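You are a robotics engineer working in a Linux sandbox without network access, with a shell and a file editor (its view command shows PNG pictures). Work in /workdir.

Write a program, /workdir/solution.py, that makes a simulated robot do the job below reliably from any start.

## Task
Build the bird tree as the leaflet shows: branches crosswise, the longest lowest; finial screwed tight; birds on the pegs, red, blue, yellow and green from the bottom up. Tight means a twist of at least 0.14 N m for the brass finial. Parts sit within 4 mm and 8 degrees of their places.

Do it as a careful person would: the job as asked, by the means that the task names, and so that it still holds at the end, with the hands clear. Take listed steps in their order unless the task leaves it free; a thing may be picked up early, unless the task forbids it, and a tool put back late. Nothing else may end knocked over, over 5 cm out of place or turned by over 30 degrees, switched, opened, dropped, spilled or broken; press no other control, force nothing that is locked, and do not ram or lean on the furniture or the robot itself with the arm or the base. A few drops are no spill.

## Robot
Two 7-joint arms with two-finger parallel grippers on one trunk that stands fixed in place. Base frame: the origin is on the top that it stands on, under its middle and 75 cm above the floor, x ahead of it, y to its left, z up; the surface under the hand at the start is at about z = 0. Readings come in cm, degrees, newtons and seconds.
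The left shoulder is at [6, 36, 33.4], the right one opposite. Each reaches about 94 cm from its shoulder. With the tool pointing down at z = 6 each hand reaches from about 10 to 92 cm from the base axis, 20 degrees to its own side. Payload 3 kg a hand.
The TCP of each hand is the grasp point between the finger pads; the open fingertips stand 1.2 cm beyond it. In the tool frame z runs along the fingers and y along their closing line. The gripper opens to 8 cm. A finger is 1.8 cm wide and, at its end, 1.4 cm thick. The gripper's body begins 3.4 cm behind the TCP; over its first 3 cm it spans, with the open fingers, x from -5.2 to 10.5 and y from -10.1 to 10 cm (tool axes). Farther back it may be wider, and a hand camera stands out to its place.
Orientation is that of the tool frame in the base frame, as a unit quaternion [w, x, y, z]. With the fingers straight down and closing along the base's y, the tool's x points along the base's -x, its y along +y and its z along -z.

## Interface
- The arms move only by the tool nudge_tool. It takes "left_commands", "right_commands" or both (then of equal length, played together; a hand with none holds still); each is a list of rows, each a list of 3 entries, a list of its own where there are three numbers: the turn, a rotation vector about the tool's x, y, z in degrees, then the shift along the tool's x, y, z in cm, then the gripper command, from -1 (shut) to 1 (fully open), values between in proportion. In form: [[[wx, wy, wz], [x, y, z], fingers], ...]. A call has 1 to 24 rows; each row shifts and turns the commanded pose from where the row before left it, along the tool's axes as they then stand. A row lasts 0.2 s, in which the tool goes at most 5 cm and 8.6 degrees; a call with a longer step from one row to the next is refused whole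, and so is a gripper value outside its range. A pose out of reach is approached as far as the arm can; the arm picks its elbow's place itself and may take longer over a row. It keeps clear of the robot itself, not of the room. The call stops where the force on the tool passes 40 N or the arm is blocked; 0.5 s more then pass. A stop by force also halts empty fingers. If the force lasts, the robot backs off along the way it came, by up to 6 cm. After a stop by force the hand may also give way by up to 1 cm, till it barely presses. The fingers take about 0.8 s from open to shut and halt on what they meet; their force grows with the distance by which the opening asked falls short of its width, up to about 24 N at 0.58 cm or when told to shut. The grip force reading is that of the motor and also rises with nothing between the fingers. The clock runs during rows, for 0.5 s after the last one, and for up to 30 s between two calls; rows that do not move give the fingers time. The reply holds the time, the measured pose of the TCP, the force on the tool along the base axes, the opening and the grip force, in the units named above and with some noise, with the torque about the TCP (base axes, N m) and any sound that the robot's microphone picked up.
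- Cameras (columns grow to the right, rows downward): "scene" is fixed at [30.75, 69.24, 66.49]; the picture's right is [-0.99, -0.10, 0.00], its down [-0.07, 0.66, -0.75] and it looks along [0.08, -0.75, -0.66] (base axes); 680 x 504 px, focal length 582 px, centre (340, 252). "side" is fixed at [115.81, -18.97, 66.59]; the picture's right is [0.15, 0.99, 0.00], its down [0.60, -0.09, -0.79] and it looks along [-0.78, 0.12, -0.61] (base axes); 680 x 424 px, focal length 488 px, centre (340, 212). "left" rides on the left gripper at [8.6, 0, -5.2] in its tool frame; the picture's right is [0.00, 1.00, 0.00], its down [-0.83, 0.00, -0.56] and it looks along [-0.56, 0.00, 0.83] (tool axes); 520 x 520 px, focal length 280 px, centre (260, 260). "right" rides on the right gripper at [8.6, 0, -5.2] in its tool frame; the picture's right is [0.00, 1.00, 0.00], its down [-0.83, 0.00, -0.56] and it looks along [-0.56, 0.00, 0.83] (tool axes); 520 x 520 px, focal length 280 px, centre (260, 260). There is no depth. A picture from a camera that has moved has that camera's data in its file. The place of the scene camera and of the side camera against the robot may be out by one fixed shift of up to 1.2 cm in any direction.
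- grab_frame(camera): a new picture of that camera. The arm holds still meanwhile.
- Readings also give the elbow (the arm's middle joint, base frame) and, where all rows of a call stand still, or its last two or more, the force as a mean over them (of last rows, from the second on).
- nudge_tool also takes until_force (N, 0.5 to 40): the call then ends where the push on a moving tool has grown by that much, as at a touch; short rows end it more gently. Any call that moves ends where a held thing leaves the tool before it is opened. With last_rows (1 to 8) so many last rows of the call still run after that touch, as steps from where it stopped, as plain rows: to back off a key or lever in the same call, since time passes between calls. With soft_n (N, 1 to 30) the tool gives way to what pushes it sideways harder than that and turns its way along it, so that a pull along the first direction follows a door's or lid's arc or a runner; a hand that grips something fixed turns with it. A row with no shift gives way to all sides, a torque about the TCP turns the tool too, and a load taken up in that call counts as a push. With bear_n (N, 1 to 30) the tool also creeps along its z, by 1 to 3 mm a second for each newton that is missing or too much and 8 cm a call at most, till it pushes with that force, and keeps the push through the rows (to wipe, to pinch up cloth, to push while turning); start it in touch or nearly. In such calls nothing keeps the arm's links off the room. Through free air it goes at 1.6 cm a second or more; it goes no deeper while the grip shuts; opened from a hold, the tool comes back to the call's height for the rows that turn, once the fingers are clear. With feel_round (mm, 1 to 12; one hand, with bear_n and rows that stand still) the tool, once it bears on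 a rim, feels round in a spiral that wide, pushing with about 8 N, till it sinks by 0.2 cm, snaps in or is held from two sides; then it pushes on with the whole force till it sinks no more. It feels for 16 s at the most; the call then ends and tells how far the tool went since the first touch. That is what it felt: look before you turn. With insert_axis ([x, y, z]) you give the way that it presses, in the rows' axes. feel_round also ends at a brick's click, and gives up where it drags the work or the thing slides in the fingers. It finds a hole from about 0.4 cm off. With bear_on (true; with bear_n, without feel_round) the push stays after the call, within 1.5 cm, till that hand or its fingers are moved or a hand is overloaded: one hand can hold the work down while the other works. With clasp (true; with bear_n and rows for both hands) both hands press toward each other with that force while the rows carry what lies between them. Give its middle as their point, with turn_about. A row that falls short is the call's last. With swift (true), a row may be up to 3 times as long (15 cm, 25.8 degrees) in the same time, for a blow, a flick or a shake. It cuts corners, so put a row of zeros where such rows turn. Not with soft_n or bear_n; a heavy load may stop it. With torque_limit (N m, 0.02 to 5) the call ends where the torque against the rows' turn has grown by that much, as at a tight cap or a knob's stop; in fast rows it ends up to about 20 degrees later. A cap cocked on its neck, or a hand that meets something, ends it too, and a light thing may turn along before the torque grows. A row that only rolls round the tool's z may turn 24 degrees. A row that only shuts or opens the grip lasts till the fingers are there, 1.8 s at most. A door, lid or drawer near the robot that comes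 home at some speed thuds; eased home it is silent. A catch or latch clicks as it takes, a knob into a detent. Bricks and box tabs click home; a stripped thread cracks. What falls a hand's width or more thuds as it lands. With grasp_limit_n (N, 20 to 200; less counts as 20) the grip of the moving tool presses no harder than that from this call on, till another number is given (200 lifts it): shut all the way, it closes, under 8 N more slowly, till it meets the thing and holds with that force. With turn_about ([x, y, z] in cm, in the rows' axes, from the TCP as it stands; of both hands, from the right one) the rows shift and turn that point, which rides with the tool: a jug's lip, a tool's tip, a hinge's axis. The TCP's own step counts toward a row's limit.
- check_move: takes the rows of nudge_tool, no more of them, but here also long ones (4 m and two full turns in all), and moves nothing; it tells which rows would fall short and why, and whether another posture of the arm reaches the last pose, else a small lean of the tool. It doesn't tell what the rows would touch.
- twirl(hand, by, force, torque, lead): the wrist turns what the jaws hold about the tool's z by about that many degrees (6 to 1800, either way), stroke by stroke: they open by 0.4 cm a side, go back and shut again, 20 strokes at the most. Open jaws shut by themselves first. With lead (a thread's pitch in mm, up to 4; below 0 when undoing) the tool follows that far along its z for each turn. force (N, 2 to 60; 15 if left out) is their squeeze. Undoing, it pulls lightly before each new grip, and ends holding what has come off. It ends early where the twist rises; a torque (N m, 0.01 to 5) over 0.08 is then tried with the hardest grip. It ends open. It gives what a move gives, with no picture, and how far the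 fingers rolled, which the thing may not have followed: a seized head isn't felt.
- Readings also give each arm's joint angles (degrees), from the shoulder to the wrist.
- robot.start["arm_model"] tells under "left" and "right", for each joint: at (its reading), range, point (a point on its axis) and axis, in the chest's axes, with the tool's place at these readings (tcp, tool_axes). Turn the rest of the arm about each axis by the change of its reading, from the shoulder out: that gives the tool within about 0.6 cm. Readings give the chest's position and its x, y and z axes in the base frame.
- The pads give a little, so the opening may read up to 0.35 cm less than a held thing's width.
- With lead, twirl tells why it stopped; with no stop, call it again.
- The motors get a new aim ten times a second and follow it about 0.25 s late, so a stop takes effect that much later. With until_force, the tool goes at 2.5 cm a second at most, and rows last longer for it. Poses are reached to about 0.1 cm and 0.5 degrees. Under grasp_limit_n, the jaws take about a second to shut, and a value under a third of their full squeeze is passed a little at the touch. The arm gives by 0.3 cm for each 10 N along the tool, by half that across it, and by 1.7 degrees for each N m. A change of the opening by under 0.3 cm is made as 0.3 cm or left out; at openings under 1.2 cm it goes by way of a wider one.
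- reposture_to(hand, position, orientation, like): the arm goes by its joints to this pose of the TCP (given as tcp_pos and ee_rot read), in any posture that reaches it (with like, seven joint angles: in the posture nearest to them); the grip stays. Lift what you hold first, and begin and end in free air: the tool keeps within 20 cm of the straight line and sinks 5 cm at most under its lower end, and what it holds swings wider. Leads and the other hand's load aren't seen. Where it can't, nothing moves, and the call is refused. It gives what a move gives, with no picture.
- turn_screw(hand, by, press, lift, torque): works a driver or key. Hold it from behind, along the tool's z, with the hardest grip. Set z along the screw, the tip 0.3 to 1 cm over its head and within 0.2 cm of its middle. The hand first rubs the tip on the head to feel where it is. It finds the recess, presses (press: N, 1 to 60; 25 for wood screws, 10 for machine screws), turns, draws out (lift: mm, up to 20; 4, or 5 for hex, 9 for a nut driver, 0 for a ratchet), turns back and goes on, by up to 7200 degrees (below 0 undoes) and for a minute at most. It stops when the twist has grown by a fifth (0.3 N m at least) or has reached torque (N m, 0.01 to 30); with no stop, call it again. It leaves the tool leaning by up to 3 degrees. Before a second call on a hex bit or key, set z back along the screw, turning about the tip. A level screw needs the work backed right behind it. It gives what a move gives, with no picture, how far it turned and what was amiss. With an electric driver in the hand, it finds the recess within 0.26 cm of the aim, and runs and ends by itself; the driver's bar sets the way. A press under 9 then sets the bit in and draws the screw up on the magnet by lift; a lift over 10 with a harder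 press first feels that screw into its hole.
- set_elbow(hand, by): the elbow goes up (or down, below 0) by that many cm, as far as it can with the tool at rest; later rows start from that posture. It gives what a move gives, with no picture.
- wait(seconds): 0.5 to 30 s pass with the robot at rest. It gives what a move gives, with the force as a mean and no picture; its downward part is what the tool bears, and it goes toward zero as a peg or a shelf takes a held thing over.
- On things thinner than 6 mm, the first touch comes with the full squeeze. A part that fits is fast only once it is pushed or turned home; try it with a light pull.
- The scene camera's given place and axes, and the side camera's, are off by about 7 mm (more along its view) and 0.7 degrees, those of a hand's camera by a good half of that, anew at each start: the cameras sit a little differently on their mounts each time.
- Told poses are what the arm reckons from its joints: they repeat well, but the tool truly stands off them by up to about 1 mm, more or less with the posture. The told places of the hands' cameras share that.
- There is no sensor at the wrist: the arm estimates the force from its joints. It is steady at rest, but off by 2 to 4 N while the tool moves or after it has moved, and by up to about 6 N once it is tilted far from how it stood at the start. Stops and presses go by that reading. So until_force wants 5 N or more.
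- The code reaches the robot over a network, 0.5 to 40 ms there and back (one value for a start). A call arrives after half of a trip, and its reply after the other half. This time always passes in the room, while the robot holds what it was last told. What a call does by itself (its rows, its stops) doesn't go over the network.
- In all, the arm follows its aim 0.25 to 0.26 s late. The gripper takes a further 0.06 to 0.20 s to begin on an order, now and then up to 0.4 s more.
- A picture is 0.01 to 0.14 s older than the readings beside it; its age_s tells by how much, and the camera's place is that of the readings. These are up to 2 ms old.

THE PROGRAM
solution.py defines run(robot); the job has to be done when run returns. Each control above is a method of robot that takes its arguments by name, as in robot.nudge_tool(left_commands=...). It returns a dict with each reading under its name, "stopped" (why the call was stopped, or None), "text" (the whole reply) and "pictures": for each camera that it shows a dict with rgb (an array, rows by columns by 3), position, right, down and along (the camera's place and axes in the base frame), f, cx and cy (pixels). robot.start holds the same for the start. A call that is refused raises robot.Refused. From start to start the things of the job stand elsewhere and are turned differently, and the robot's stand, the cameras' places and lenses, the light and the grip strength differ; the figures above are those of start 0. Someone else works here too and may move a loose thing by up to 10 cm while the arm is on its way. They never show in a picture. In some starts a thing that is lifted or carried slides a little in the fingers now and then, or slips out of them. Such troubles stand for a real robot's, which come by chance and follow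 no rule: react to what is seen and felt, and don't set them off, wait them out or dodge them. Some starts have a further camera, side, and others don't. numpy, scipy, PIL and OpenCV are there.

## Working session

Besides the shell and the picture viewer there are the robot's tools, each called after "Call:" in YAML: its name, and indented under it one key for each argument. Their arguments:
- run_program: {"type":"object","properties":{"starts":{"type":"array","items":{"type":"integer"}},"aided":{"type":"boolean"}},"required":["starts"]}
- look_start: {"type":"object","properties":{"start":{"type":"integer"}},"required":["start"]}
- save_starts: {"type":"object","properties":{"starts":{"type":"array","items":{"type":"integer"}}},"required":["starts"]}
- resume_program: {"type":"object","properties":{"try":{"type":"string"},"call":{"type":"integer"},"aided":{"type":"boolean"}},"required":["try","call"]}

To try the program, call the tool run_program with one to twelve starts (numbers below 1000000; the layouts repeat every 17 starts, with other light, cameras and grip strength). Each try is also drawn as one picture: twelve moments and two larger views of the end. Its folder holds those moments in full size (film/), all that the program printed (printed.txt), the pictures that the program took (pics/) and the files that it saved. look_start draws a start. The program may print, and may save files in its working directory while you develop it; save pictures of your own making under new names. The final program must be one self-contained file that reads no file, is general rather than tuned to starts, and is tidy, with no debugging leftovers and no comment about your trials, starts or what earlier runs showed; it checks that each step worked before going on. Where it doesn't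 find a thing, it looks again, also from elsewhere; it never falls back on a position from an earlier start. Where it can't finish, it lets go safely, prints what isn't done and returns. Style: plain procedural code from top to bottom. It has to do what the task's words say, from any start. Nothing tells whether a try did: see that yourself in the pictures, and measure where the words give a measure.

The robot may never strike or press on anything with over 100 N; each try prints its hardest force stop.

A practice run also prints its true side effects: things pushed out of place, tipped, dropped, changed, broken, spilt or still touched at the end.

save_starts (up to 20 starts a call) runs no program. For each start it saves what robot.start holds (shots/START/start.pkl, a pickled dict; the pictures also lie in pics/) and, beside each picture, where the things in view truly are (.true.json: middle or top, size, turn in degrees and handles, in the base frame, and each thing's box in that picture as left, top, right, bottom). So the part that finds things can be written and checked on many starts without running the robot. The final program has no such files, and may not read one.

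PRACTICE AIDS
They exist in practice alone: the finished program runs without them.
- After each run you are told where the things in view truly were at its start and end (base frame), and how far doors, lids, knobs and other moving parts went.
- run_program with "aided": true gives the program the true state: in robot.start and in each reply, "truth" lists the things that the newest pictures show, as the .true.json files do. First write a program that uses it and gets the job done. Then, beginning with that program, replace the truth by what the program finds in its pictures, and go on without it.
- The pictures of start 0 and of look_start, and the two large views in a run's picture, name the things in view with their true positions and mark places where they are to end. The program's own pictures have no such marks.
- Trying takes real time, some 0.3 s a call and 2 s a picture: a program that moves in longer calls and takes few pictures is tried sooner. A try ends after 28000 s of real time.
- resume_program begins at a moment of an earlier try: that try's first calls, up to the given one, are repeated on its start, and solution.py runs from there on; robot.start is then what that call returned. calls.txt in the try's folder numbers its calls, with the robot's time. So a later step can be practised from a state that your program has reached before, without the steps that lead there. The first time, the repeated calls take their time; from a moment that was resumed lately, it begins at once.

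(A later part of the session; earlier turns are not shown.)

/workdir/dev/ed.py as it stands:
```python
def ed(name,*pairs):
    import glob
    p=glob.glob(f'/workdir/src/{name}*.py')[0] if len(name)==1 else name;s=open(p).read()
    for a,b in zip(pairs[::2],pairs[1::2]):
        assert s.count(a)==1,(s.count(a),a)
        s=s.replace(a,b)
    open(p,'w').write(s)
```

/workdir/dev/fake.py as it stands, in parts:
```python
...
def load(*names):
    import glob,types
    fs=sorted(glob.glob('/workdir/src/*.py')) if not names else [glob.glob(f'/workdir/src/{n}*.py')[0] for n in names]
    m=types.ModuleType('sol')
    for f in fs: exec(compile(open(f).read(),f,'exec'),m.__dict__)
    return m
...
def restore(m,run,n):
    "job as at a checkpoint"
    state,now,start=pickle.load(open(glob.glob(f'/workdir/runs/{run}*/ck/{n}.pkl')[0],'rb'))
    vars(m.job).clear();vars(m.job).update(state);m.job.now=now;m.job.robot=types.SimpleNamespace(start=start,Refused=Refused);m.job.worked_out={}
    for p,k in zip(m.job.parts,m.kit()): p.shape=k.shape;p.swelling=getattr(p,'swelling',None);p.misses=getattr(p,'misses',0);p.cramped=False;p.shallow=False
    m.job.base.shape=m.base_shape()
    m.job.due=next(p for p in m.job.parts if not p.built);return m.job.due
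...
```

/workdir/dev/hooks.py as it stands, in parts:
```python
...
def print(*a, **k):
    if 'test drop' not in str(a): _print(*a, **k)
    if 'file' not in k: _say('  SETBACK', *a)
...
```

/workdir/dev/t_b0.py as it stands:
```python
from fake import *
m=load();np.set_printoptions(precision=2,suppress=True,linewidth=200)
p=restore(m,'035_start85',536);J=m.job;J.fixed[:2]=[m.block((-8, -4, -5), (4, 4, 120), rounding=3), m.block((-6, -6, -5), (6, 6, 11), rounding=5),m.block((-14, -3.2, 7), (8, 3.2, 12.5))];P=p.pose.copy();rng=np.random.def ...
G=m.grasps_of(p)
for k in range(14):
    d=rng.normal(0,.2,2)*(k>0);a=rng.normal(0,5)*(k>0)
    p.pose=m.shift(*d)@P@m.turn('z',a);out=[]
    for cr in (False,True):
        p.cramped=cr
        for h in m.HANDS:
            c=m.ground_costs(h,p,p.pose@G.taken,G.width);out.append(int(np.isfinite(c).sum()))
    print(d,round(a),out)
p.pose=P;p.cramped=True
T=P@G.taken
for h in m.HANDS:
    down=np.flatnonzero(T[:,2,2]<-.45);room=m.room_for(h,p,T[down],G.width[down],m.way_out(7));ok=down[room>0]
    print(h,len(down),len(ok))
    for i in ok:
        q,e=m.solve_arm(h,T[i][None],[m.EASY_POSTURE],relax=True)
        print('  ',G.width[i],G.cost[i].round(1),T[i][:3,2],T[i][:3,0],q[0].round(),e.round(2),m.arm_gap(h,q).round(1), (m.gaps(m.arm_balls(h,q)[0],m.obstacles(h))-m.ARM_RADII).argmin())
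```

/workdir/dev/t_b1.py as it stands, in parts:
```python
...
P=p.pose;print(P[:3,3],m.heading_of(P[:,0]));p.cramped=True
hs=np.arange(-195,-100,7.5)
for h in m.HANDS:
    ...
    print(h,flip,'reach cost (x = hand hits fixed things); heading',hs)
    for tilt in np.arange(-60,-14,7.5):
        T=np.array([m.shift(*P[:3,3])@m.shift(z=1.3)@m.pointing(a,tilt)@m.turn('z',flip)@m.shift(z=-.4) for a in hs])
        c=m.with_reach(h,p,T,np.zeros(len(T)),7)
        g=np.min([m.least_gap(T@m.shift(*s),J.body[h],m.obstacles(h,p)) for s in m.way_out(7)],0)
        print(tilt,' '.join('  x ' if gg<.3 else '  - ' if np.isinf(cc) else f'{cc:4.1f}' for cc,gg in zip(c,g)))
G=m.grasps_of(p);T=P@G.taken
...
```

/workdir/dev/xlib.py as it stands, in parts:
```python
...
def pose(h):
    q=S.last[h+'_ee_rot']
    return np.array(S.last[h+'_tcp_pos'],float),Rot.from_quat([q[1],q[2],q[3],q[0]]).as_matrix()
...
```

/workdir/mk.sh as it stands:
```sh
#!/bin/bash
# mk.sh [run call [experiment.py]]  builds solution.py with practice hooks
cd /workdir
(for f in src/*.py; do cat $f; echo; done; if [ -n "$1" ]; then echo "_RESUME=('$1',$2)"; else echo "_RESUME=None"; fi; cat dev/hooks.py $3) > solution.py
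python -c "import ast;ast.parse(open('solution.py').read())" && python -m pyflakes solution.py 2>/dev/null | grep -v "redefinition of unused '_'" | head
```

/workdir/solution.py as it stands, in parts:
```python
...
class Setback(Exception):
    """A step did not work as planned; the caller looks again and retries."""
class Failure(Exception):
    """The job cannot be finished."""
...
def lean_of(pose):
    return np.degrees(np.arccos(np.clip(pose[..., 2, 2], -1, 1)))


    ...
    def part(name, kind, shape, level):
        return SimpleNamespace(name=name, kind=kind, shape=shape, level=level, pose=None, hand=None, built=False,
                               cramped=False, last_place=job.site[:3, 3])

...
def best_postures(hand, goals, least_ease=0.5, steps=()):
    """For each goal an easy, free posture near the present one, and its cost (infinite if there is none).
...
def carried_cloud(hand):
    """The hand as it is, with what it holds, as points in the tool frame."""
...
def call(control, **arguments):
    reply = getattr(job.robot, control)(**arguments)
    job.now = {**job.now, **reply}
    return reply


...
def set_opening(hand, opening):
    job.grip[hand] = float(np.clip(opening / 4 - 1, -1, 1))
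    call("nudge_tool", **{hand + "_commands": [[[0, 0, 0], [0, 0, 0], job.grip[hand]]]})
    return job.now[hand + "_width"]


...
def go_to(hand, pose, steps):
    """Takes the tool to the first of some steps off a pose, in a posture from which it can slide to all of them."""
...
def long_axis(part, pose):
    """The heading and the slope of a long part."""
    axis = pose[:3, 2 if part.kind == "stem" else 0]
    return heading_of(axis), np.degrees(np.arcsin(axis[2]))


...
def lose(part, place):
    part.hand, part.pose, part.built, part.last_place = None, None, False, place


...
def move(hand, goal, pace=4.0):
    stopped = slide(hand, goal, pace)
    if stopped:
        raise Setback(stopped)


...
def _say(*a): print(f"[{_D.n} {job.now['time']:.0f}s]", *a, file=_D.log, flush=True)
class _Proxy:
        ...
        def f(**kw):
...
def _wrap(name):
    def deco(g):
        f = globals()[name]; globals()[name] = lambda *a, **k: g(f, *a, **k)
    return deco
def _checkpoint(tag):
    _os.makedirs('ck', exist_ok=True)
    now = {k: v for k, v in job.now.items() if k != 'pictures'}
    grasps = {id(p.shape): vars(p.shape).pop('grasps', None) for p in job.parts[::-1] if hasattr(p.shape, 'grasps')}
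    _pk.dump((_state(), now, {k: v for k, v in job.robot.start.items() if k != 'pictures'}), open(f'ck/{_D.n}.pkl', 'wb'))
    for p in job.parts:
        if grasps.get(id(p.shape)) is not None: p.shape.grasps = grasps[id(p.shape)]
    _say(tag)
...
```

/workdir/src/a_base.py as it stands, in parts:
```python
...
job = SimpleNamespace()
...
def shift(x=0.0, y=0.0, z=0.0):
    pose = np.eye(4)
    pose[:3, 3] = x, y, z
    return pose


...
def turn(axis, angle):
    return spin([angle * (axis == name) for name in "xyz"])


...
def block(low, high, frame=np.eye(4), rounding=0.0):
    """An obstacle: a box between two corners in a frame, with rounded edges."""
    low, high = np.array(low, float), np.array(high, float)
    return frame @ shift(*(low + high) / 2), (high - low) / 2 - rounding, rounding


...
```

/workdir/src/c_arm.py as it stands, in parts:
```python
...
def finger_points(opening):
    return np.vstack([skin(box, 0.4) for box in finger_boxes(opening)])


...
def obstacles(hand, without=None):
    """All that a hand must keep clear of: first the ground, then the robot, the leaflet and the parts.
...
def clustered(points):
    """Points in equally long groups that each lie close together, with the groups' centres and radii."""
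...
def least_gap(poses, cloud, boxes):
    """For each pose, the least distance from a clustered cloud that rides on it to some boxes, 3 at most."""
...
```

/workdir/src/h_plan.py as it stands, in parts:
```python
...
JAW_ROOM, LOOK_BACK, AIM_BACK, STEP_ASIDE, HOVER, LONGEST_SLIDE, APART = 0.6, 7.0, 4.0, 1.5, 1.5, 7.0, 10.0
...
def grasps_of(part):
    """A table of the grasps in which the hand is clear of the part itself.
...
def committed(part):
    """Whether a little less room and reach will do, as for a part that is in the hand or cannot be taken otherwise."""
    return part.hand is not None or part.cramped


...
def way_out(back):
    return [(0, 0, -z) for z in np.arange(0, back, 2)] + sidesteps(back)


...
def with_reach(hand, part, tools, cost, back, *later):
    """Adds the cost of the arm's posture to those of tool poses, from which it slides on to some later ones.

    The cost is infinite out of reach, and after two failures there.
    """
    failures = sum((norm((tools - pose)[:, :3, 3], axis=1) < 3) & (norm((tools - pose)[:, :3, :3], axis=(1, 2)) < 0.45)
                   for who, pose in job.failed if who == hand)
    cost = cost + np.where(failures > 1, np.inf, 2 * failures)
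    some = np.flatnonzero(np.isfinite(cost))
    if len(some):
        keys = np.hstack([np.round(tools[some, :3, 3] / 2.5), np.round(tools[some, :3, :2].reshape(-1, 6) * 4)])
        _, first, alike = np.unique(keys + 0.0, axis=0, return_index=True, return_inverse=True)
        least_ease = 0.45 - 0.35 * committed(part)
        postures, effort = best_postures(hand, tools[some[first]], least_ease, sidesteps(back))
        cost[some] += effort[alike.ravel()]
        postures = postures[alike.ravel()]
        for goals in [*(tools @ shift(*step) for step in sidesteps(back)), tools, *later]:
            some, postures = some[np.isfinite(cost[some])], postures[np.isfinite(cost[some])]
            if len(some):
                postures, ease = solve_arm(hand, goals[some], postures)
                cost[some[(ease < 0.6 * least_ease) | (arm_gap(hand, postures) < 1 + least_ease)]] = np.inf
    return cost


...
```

```bash
cd /workdir/dev; sed -i 's/hs=np.arange(-195,-100,7.5)/hs=np.arange(-15,80,7.5)/; s/np.arange(-60,-14,7.5)/(-41,-37.5,-34,-30,-26,-22.5,-15)/; s/m.shift(z=1.3)/m.shift(z=1.4)/; /^G=/,$d' t_b1.py; sed -i "s/print(tilt,/print(f'{tilt:6.1f}',/" t_b1.py; OMP_NUM_THREADS=1 python t_b1.py | cut -c1-190; python -c "
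import pickle;s=pickle.load(open('/workdir/shots/0/start.pkl','rb'));print(s['arm_model']['left']['range'])"
```

```text
[ 5.37 11.25  0.  ] -147.64662464513373
left 0 reach cost (x = hand hits fixed things); heading [-15.   -7.5   0.    7.5  15.   22.5  30.   37.5  45.   52.5  60.   67.5  75. ]
 -41.0   x    x    x   4.0   -    -    -    x    x    x    x    x    x 
 -37.5   x    x    x    -    -    -    -    x    x    x    x    x    x 
 -34.0   x    x    x    x    -    -    -    x    x    x    x    x    x 
 -30.0   x    x    x    x    -    -    -    x    x    x    x    x    x 
 -26.0   x    x    x    x    x    -    -    x    x    x    x    x    x 
 -22.5   x    x    x    x    x    -    -    x    x    x    x    x    x 
 -15.0   x    x    x    x    x    x    -    x    x    x    x    x    x 
left 180 reach cost (x = hand hits fixed things); heading [-15.   -7.5   0.    7.5  15.   22.5  30.   37.5  45.   52.5  60.   67.5  75. ]
 -41.0   x    x    x    x    x    x    x    x    x    x    x    x    x 
 -37.5   x    x    x    x    x    x    x    x    x    x    x    x    x 
 -34.0   x    x    x    x    x    x    x    x    x    x    x    x    x 
 -30.0   x    x    x    x    x    x    x    x    x    x    x    x    x 
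 -26.0   x    x    x    x    x    x    x    x    x    x    x    x    x 
 -22.5   x    x    x    x    x    -    -    -    -    -    -    -    x 
 -15.0   x    x    x    x    x    x    -    -    -    -    -    -    - 
right 0 reach cost (x = hand hits fixed things); heading [-15.   -7.5   0.    7.5  15.   22.5  30.   37.5  45.   52.5  60.   67.5  75. ]
 -41.0   x    x    x   1.2  1.2  1.1   -    x    x    x    x    x    x 
 -37.5   x    x    x   1.3  1.2  1.1   -    x    x    x    x    x    x 
 -34.0   x    x    x    x   1.2  1.2  1.1   x    x    x    x    x    x 
 -30.0   x    x    x    x    -    -    -    x    x    x    x    x    x 
 -26.0   x    x    x    x    x    -    -    -    -    -    -    -    - 
 -22.5   x    x    x    x    x    -    -    -    -    x    x    x    x 
 -15.0   x    x    x    x    x    x    -    x    x    x    x    x    x 
right 180 reach cost (x = hand hits fixed things); heading [-15.   -7.5   0.    7.5  15.   22.5  30.   37.5  45.   52.5  60.   67.5  75. ]
 -41.0   x    x    x    x    x    x    x    x    x    x    x    x    x 
 -37.5   x    x    x    x    x    x    x    x    x    x    x    x    x 
 -34.0   x    x    x    x    x    x    x    x    x    x    x    x    x 
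 -30.0   x    x    x    x    x    x    x    x    x    x    x    x    x 
 -26.0   x    x    x    x    x    x    x    x    x    x    x    x    x 
 -22.5   x    x    x    x    x    -    -    x    x    x    x    x    x 
 -15.0   x    x    x    x    x    x    -    -    -    -    -    -    - 
[[-164.0, 164.0], [-99.0, 99.0], [-164.0, 164.0], [6.0, 174.0], [-164.0, 164.0], [-33.0, 179.0], [-209.0, 119.0]]
```

```bash
cd /workdir/dev; grep -n "STEP_ASIDE" ../src/*.py; PYTHONPATH=. python - <<'EOF'
from ed import ed
ed('h','''    return [(0, side * STEP_ASIDE, -back) for side in (-1, 1)]
''','''    return [(0, side * STEP_ASIDE / (2 if job.due.cramped else 1), -back) for side in (-1, 1)]
''')
EOF
OMP_NUM_THREADS=1 python t_b0.py | cut -c1-170 | head -14; cat tp.py
```

```text
../src/h_plan.py:3:JAW_ROOM, LOOK_BACK, AIM_BACK, STEP_ASIDE, HOVER, LONGEST_SLIDE, APART = 0.6, 7.0, 4.0, 1.5, 1.5, 7.0, 10.0
../src/h_plan.py:139:    return [(0, side * STEP_ASIDE, -back) for side in (-1, 1)]
[ 0. -0.] 0 [0, 0, 0, 3]
[ 0.02 -0.11] 2 [0, 1, 0, 8]
[0.26 0.19] -4 [0, 0, 0, 1]
[-0.25 -0.12] 0 [0, 2, 0, 6]
[-0.47 -0.04] -6 [0, 3, 0, 10]
[-0.15 -0.11] -2 [0, 4, 0, 5]
[0.08 0.21] -1 [0, 0, 0, 1]
[ 0.27 -0.13] 2 [0, 0, 0, 3]
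[0.18 0.02] -4 [0, 0, 0, 0]
[-0.18 -0.09] 1 [0, 1, 0, 7]
[-0.2  -0.04] -1 [0, 3, 0, 7]
[0.11 0.04] 2 [0, 0, 0, 3]
[-0.13 -0.03] 4 [0, 2, 0, 0]
[ 0.3  -0.25] 8 [0, 3, 0, 3]
"plans every step offline on the surveyed layouts"
from tq import *
np.set_printoptions(precision=0)
def desc(T):
    T=inv(m.job.site)@T
    return f"(h{m.heading_of(np.cross(T[:3,1],[0,0,-1])):.0f} t{np.degrees(np.arctan2(-T[2,0],-T[2,2])):.0f} r{np.degrees(np.arcsin(T[2,1])):.0f} z{T[2,3]:.1f})"
quiet='-q' in sys.argv
for i in ([int(a) for a in sys.argv[1:] if a!='-q'] or range(17)):
    setup(i,0);J=m.job;t00=time.time();nd=0
    for p in J.parts:
        m.take_awkward_first(p);J.due=p;J.worked_out={};s=f"{i} {p.name[:12]:12} l{m.lean_of(p.pose):.0f} {(inv(J.site)@p.pose)[:2,3]}";t=time.time();bad=False
        for k in range(5):
            q=m.next_to_take(p);s+=' CRAMPED'*p.cramped+' NEIGHBOUR'*(q is not p);h,g=m.choose_grasp(p,m.HANDS);p.cramped=False
            if h is None or k==4: s+=' NO PLAN';p.pose=m.seats(p)[0][0];bad=True;break
            p.hand=h;c=m.mount_costs(h,p,g.held[None],np.array([g.width]))[0].min();p.hand=None;spot=how=None if np.isfinite(c) else 1;s+=f" | {h[0]} c{c:.1f} w{g.width:.1f} g{g.cost:.1f} {desc(p.pose@g.taken)}";bad|=g.cost>=5 or (how is not None and m.lean_of(p.pose)>5) or (how is None and c>7)
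            if spot is None:
                c,d=m.mount_costs(h,p,g.held[None],np.array([g.width]));k=c[0].argmin();p.pose=m.seats(p)[0][k]
                s+=f" -> {desc(p.pose@g.held)} drop {d[0,k]:.1f} mc{c[0,k]:.1f}"
                if p.kind=='stem': p.pose=m.seats(p)[0][0]
                break
            nd+=1;p.hand,p.in_hand,p.width=h,inv(g.held),g.width;T,how=m.choose_stopover(p);p.hand=None;P=T@inv(g.held)
            s+=f" -> DOWN {desc(T)} lean{m.lean_of(P):.0f}";p.pose=m.shift(*P[:2,3],1.2)@m.turn('z',m.heading_of(P[:,0])) if how else m.moved(P,(0,0,1.2-m.apply(P,p.shape.corners)[:,2].min()))
        p.built=True
        if bad or not quiet: print(s,f'[{time.time()-t:.0f}s]',flush=True)
    print(i,'set-downs',nd,'time',round(time.time()-t00),flush=True)Traceback (most recent call last):
  File "/workdir/dev/t_b0.py", line 20, in <module>
    print('  ',G.width[i],G.cost[i].round(1),T[i][:3,2],T[i][:3,0],q[0].round(),e.round(2),m.arm_gap(h,q).round(1), (m.gaps(m.arm_balls(h,q)[0],m.obstacles(h))-m.ARM_RADII).argmin())
    ~~~~~^^^^^^^^^^^^^^^^^^^^^^^^^^^^^^^^^^^^^^^^^^^^^^^^^^^^^^^^^^^^^^^^^^^^^^^^^^^^^^^^^^^^^^^^^^^^^^^^^^^^^^^^^^^^^^^^^^^^^^^^^^^^^^^^^^^^^^^^^^^^^^^^^^^^^^^^^^^^^^^^^^^^^^^^^^^^^
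BrokenPipeError: [Errno 32] Broken pipe
```

```bash
cd /workdir/dev; cat > t_b2.py <<'EOF'
from fake import *
m=load();np.set_printoptions(precision=2,suppress=True,linewidth=200)
p=restore(m,'035_start85',536);J=m.job;J.fixed[:2]=[m.block((-8, -4, -5), (4, 4, 120), rounding=3), m.block((-6, -6, -5), (6, 6, 11), rounding=5),m.block((-14, -3.2, 7), (8, 3.2, 12.5))]
P=p.pose.copy();p.cramped=True;G=m.grasps_of(p)
for d,a in (((0,0),0),((.18,.02),-4),((-.13,-.03),4)):
    p.pose=m.shift(*d)@P@m.turn('z',a);T=p.pose@G.taken;print(d,a)
    hd=np.degrees(np.arctan2(-T[:,1,2],-T[:,0,2]));pt=np.degrees(np.arccos(-T[:,2,2]))
    B=m.obstacles('right',p);gr,th=B[:len(J.ground)],B[len(J.ground):]
    for i in np.flatnonzero((hd>5)&(hd<42)&(pt>32)&(pt<43)&(T[:,2,0]>.3)):
        S=np.array([T[i]@m.shift(*s) for s in m.way_out(7)]);F=m.clustered(m.finger_points(G.width[i]+.6));b=J.body['right']
        g=[m.least_gap(S,c,n).min() for c,n in ((F,gr),(b,gr),(b,th),(F,th))]
        if g[0]>-.3: print(f'  h{hd[i]:.0f} p{pt[i]:.0f} w{G.width[i]} g{G.cost[i]:.1f} z{T[i][2,3]:.2f}',np.array(g),m.with_reach('right',p,T[i][None],np.zeros(1),7),m.with_reach('left',p,T[i][None],np.zeros(1),7))
EOF
OMP_NUM_THREADS=1 python t_b2.py
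```

```text
(0, 0) 0
  h10 p37 w2.75 g0.2 z1.38 [-0.22  0.5   0.67  2.92] [1.24] [inf]
  h17 p37 w2.75 g0.2 z1.38 [-0.12  0.5   1.54  3.  ] [1.18] [inf]
  h25 p37 w2.75 g0.2 z1.38 [-0.12  0.5   2.09  3.  ] [1.13] [inf]
  h32 p37 w2.75 g0.2 z1.38 [-0.12  0.5   0.77  3.  ] [inf] [inf]
  h40 p37 w2.75 g0.2 z1.38 [-0.12  0.5  -0.63  3.  ] [inf] [inf]
  h17 p37 w2.75 g0.3 z1.66 [-0.09  0.78  1.52  3.  ] [1.17] [inf]
  h25 p37 w2.75 g0.3 z1.66 [0.16 0.78 2.33 3.  ] [1.12] [inf]
  h32 p37 w2.75 g0.3 z1.66 [0.16 0.78 0.77 3.  ] [inf] [inf]
  h40 p37 w2.75 g0.3 z1.66 [ 0.16  0.78 -0.71  3.  ] [inf] [inf]
  h10 p37 w2.75 g0.3 z1.76 [-0.07  0.88  0.46  2.96] [1.24] [inf]
  h17 p37 w2.75 g0.3 z1.76 [0.01 0.88 1.34 3.  ] [1.18] [inf]
  h25 p37 w2.75 g0.3 z1.76 [0.26 0.88 2.2  3.  ] [1.13] [inf]
  h32 p37 w2.75 g0.3 z1.76 [0.26 0.88 0.77 3.  ] [inf] [inf]
  h40 p37 w2.75 g0.3 z1.76 [ 0.26  0.88 -0.66  3.  ] [inf] [inf]
  h17 p37 w2.75 g5.6 z2.01 [-0.05  1.14  1.53  3.  ] [1.17] [inf]
  h25 p37 w2.75 g5.6 z2.01 [0.15 1.14 2.33 3.  ] [1.12] [inf]
  h32 p37 w2.75 g5.6 z2.01 [0.37 1.14 0.77 3.  ] [inf] [inf]
  h40 p37 w2.75 g5.6 z2.01 [ 0.51  1.14 -0.79  3.  ] [inf] [inf]
  h17 p37 w2.75 g5.7 z1.56 [-0.19  0.69  1.79  3.  ] [1.17] [inf]
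  h25 p37 w2.75 g5.7 z1.56 [-0.07  0.69  2.24  3.  ] [1.12] [inf]
  h32 p37 w2.75 g5.7 z1.56 [0.06 0.69 0.77 3.  ] [inf] [inf]
  h40 p37 w2.75 g5.7 z1.56 [ 0.06  0.69 -0.79  3.  ] [inf] [inf]
(0.18, 0.02) -4
  h13 p37 w2.75 g0.2 z1.38 [-0.23  0.5   1.19  3.  ] [1.21] [inf]
  h21 p37 w2.75 g0.2 z1.38 [-0.12  0.5   2.06  3.  ] [1.15] [inf]
  h28 p37 w2.75 g0.2 z1.38 [-0.12  0.5   1.72  3.  ] [1.11] [inf]
  h36 p37 w2.75 g0.2 z1.38 [-0.12  0.5   0.11  3.  ] [inf] [inf]
  h13 p37 w2.75 g0.3 z1.66 [-0.21  0.78  1.22  3.  ] [1.2] [inf]
  h21 p37 w2.75 g0.3 z1.66 [-0.09  0.78  2.07  3.  ] [1.15] [inf]
  h28 p37 w2.75 g0.3 z1.66 [0.16 0.78 1.72 3.  ] [1.1] [inf]
  h36 p37 w2.75 g0.3 z1.66 [0.16 0.78 0.08 3.  ] [inf] [inf]
  h13 p37 w2.75 g0.3 z1.76 [-0.08  0.88  1.05  3.  ] [1.2] [inf]
  h21 p37 w2.75 g0.3 z1.76 [0.01 0.88 1.89 3.  ] [1.15] [inf]
  h28 p37 w2.75 g0.3 z1.76 [0.26 0.88 1.72 3.  ] [1.1] [inf]
  h36 p37 w2.75 g0.3 z1.76 [0.26 0.88 0.1  3.  ] [inf] [inf]
  h13 p37 w2.75 g5.6 z2.01 [-0.23  1.14  1.2   3.  ] [1.2] [inf]
  h21 p37 w2.75 g5.6 z2.01 [-0.05  1.14  2.07  3.  ] [1.14] [inf]
  h28 p37 w2.75 g5.6 z2.01 [0.17 1.14 1.72 3.  ] [1.09] [inf]
  h36 p37 w2.75 g5.6 z2.01 [0.39 1.14 0.05 3.  ] [inf] [inf]
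  h21 p37 w2.75 g5.7 z1.56 [-0.19  0.69  2.26  3.  ] [1.14] [inf]
  h28 p37 w2.75 g5.7 z1.56 [-0.06  0.69  1.72  3.  ] [1.1] [inf]
  h36 p37 w2.75 g5.7 z1.56 [0.06 0.69 0.05 3.  ] [inf] [inf]
(-0.13, -0.03) 4
  h14 p37 w2.75 g0.2 z1.38 [-0.12  0.5   1.01  2.9 ] [1.21] [inf]
  h21 p37 w2.75 g0.2 z1.38 [-0.12  0.5   1.88  3.  ] [1.15] [inf]
  h29 p37 w2.75 g0.2 z1.38 [-0.12  0.5   1.51  3.  ] [1.11] [inf]
  h36 p37 w2.75 g0.2 z1.38 [-0.12  0.5  -0.08  3.  ] [inf] [inf]
  h21 p37 w2.75 g0.3 z1.66 [0.15 0.78 1.9  3.  ] [1.15] [inf]
  h29 p37 w2.75 g0.3 z1.66 [0.16 0.78 1.51 3.  ] [1.1] [inf]
  h36 p37 w2.75 g0.3 z1.66 [ 0.16  0.78 -0.12  3.  ] [inf] [inf]
  h14 p37 w2.75 g0.3 z1.76 [0.01 0.88 0.84 2.95] [1.2] [inf]
  h21 p37 w2.75 g0.3 z1.76 [0.26 0.88 1.71 3.  ] [1.15] [inf]
  h29 p37 w2.75 g0.3 z1.76 [0.26 0.88 1.51 3.  ] [1.1] [inf]
  h36 p37 w2.75 g0.3 z1.76 [ 0.26  0.88 -0.09  3.  ] [inf] [inf]
  h21 p37 w2.75 g5.6 z2.01 [0.12 1.14 1.88 3.  ] [1.14] [inf]
  h29 p37 w2.75 g5.6 z2.01 [0.34 1.14 1.51 3.  ] [inf] [inf]
  h36 p37 w2.75 g5.6 z2.01 [ 0.51  1.14 -0.17  3.  ] [inf] [inf]
  h21 p37 w2.75 g5.7 z1.56 [-0.1   0.69  2.17  3.  ] [1.15] [inf]
  h29 p37 w2.75 g5.7 z1.56 [0.06 0.69 1.51 3.  ] [1.1] [inf]
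  h36 p37 w2.75 g5.7 z1.56 [ 0.06  0.69 -0.17  3.  ] [inf] [inf]/workdir/dev/t_b2.py:7: RuntimeWarning: invalid value encountered in arccos
  hd=np.degrees(np.arctan2(-T[:,1,2],-T[:,0,2]));pt=np.degrees(np.arccos(-T[:,2,2]))
```

```bash
cd /workdir/dev; PYTHONPATH=. python - <<'EOF'
from ed import ed
ed('h','''        keys = np.hstack([np.round(tools[some, :3, 3] / 2.5), np.round(tools[some, :3, :2].reshape(-1, 6) * 4)])
        _, first, alike = np.unique(keys + 0.0, axis=0, return_index=True, return_inverse=True)
        least_ease = 0.45 - 0.35 * committed(part)
''','''        least_ease, grain = (0.1, 0.3) if committed(part) else (0.45, 1)
        keys = np.round(np.hstack([tools[some, :3, 3] / 2.5, tools[some, :3, :2].reshape(-1, 6) * 4]) / grain)
        _, first, alike = np.unique(keys + 0.0, axis=0, return_index=True, return_inverse=True)
''')
ed('t_b0.py','p.pose=P;p.cramped=True','sys.exit()\np.pose=P;p.cramped=True')
EOF
OMP_NUM_THREADS=1 python t_b0.py | cut -c1-170; (OMP_NUM_THREADS=1 python tp.py -q 0 1 2 3 > /tmp/tp1.txt 2>&1 &  OMP_NUM_THREADS=1 python tp.py -q 13 4 5 6 > /tmp/tp2.txt 2>&1; wait); cat /tmp/tp1.txt /tmp/tp2.txt | cut -c1-260
```

```text
[ 0. -0.] 0 [0, 0, 0, 4]
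[ 0.02 -0.11] 2 [0, 1, 0, 8]
[0.26 0.19] -4 [0, 0, 0, 1]
[-0.25 -0.12] 0 [0, 2, 0, 7]
[-0.47 -0.04] -6 [0, 3, 0, 10]
[-0.15 -0.11] -2 [0, 4, 0, 6]
[0.08 0.21] -1 [0, 0, 0, 2]
[ 0.27 -0.13] 2 [0, 0, 0, 4]
[0.18 0.02] -4 [0, 0, 0, 4]
[-0.18 -0.09] 1 [0, 1, 0, 7]
[-0.2  -0.04] -1 [0, 3, 0, 7]
[0.11 0.04] 2 [0, 0, 0, 4]
[-0.13 -0.03] 4 [0, 2, 0, 7]
[ 0.3  -0.25] 8 [0, 3, 0, 4]
0 12 cm branch l1 [16. -7.] | l c1.3 w0.4 g5.0 (h-7 t1 r-0 z2.6) -> (h91 t0 r0 z22.4) drop 0.0 mc1.3 [2s]
0 set-downs 2 time 61
1 set-downs 1 time 62
2 finial       l0 [15.  8.] | r cinf w2.4 g5.8 (h-150 t-15 r0 z2.5) -> DOWN (h-60 t-15 r0 z3.8) lean0 | r c1.1 w2.4 g0.4 (h-90 t0 r0 z3.0) -> (h-105 t0 r0 z22.8) drop 0.0 mc1.1 [9s]
2 first red bi l92 [-17.  21.] | l cinf w3.7 g5.5 (h-100 t-24 r-2 z1.8) -> DOWN (h-130 t-51 r-2 z3.5) lean92 | r cinf w2.8 g0.3 (h-39 t-47 r-11 z3.5) -> DOWN (h127 t33 r-0 z3.1) lean12 | r c1.1 w2.8 g0.3 (h-53 t-30 r0 z2.9) -> (h-143 t-30 r0 z9.9) drop 0.0 mc1
2 first blue b l93 [16. 32.] | l cinf w2.8 g5.6 (h-7 t18 r-15 z2.3) -> DOWN (h-135 t-57 r0 z3.2) lean18 | r c1.2 w2.8 g0.3 (h-59 t-15 r0 z3.0) -> (h-150 t-15 r0 z14.2) drop 0.0 mc1.3 [9s]
2 set-downs 5 time 112
3 first green  l92 [-16.  23.] | l cinf w3.5 g2.6 (h17 t5 r0 z1.5) -> DOWN (h77 t5 r0 z3.2) lean92 | r c1.9 w3.5 g1.8 (h-104 t4 r-15 z3.4) -> (h-90 t-90 r-7 z22.7) drop 0.0 mc2.2 [19s]
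3 set-downs 1 time 86
13 first green  l93 [-15.  15.] | r cinf w3.5 g2.0 (h177 t-20 r-5 z1.9) -> DOWN (h87 t-20 r-5 z3.2) lean93 | r c1.6 w3.5 g1.8 (h86 t2 r-13 z3.5) -> (h90 t-90 r7 z22.7) drop 0.0 mc1.8 [13s]
13 set-downs 3 time 65
4 finial       l94 [14. 16.] | r cinf w2.4 g0.4 (h-1 t19 r0 z1.6) -> DOWN (h120 t-51 r0 z3.2) lean24 | r c1.1 w2.4 g0.4 (h30 t0 r0 z3.0) -> (h-105 t0 r0 z22.8) drop 0.0 mc1.1 [5s]
4 set-downs 1 time 56
5 set-downs 1 time 77
6 first green  l93 [16.  6.] | r cinf w2.8 g5.7 (h-162 t-11 r-15 z2.5) -> DOWN (h-133 t-11 r12 z4.2) lean93 | r c2.5 w2.8 g0.3 (h48 t33 r11 z3.6) -> (h7 t-60 r0 z22.2) drop 0.0 mc2.5 [17s]
6 set-downs 2 time 91
```

```bash
cd /workdir; cat > dev/x_flip.py <<'EOF'

# ======== practice: let each branch fall on its side once, to exercise the recovery
_rng = np.random.default_rng(int.from_bytes(_os.urandom(4), 'little')); _dropped = set(); _LIMIT = 3600
@_wrap('mount')
def _(f, part):
    if part.kind == 'branch' and part.name not in _dropped:
        _dropped.add(part.name); hand = part.hand
        for _ in range(300):
            x, y = _rng.uniform(-8, 10), _rng.uniform(-36, 36)
            if abs(y) < 17: continue
            P = job.site @ shift(x, y, _rng.uniform(13, 16)) @ turn('z', _rng.uniform(0, 360)) @ turn('x', _rng.uniform(100, 125))
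            T = P @ inv(part.in_hand)
            if least_gap(T[None], carried_cloud(hand), obstacles(hand))[0] > 1.5 and np.isfinite(best_postures(hand, T[None], 0.5)[1][0]):
                go_to(hand, T, [(0, 0, 0)])
                _say('  DROP', part.name, (inv(job.site) @ P)[:3, 3], 'lean', lean_of(P).round())
                set_opening(hand, part.width + 2); call('wait', seconds=1); move(hand, T @ shift(z=-4)); set_opening(hand, 0)
                lose(part, P[:3, 3])
                raise Setback('test drop')
    return f(part)
@_wrap('install')
def _(f, part):
    if part.kind == 'finial': raise Failure('end of the test')
    return f(part)
@_wrap('hand_over')
def _(f, part):
    _checkpoint('  hand over'); r = f(part); _say('  handed over'); return r
@_wrap('search')
def _(f, part):
    r = f(part); _say('  lean', lean_of(part.pose).round(), 'slope', long_axis(part, part.pose)[1].round()); return r
EOF
./mk.sh; cat dev/x_flip.py >> solution.py; python -m pyflakes solution.py | grep -v "redefinition of unused" | head
```

```text
python3.13: No module named pyflakes
```

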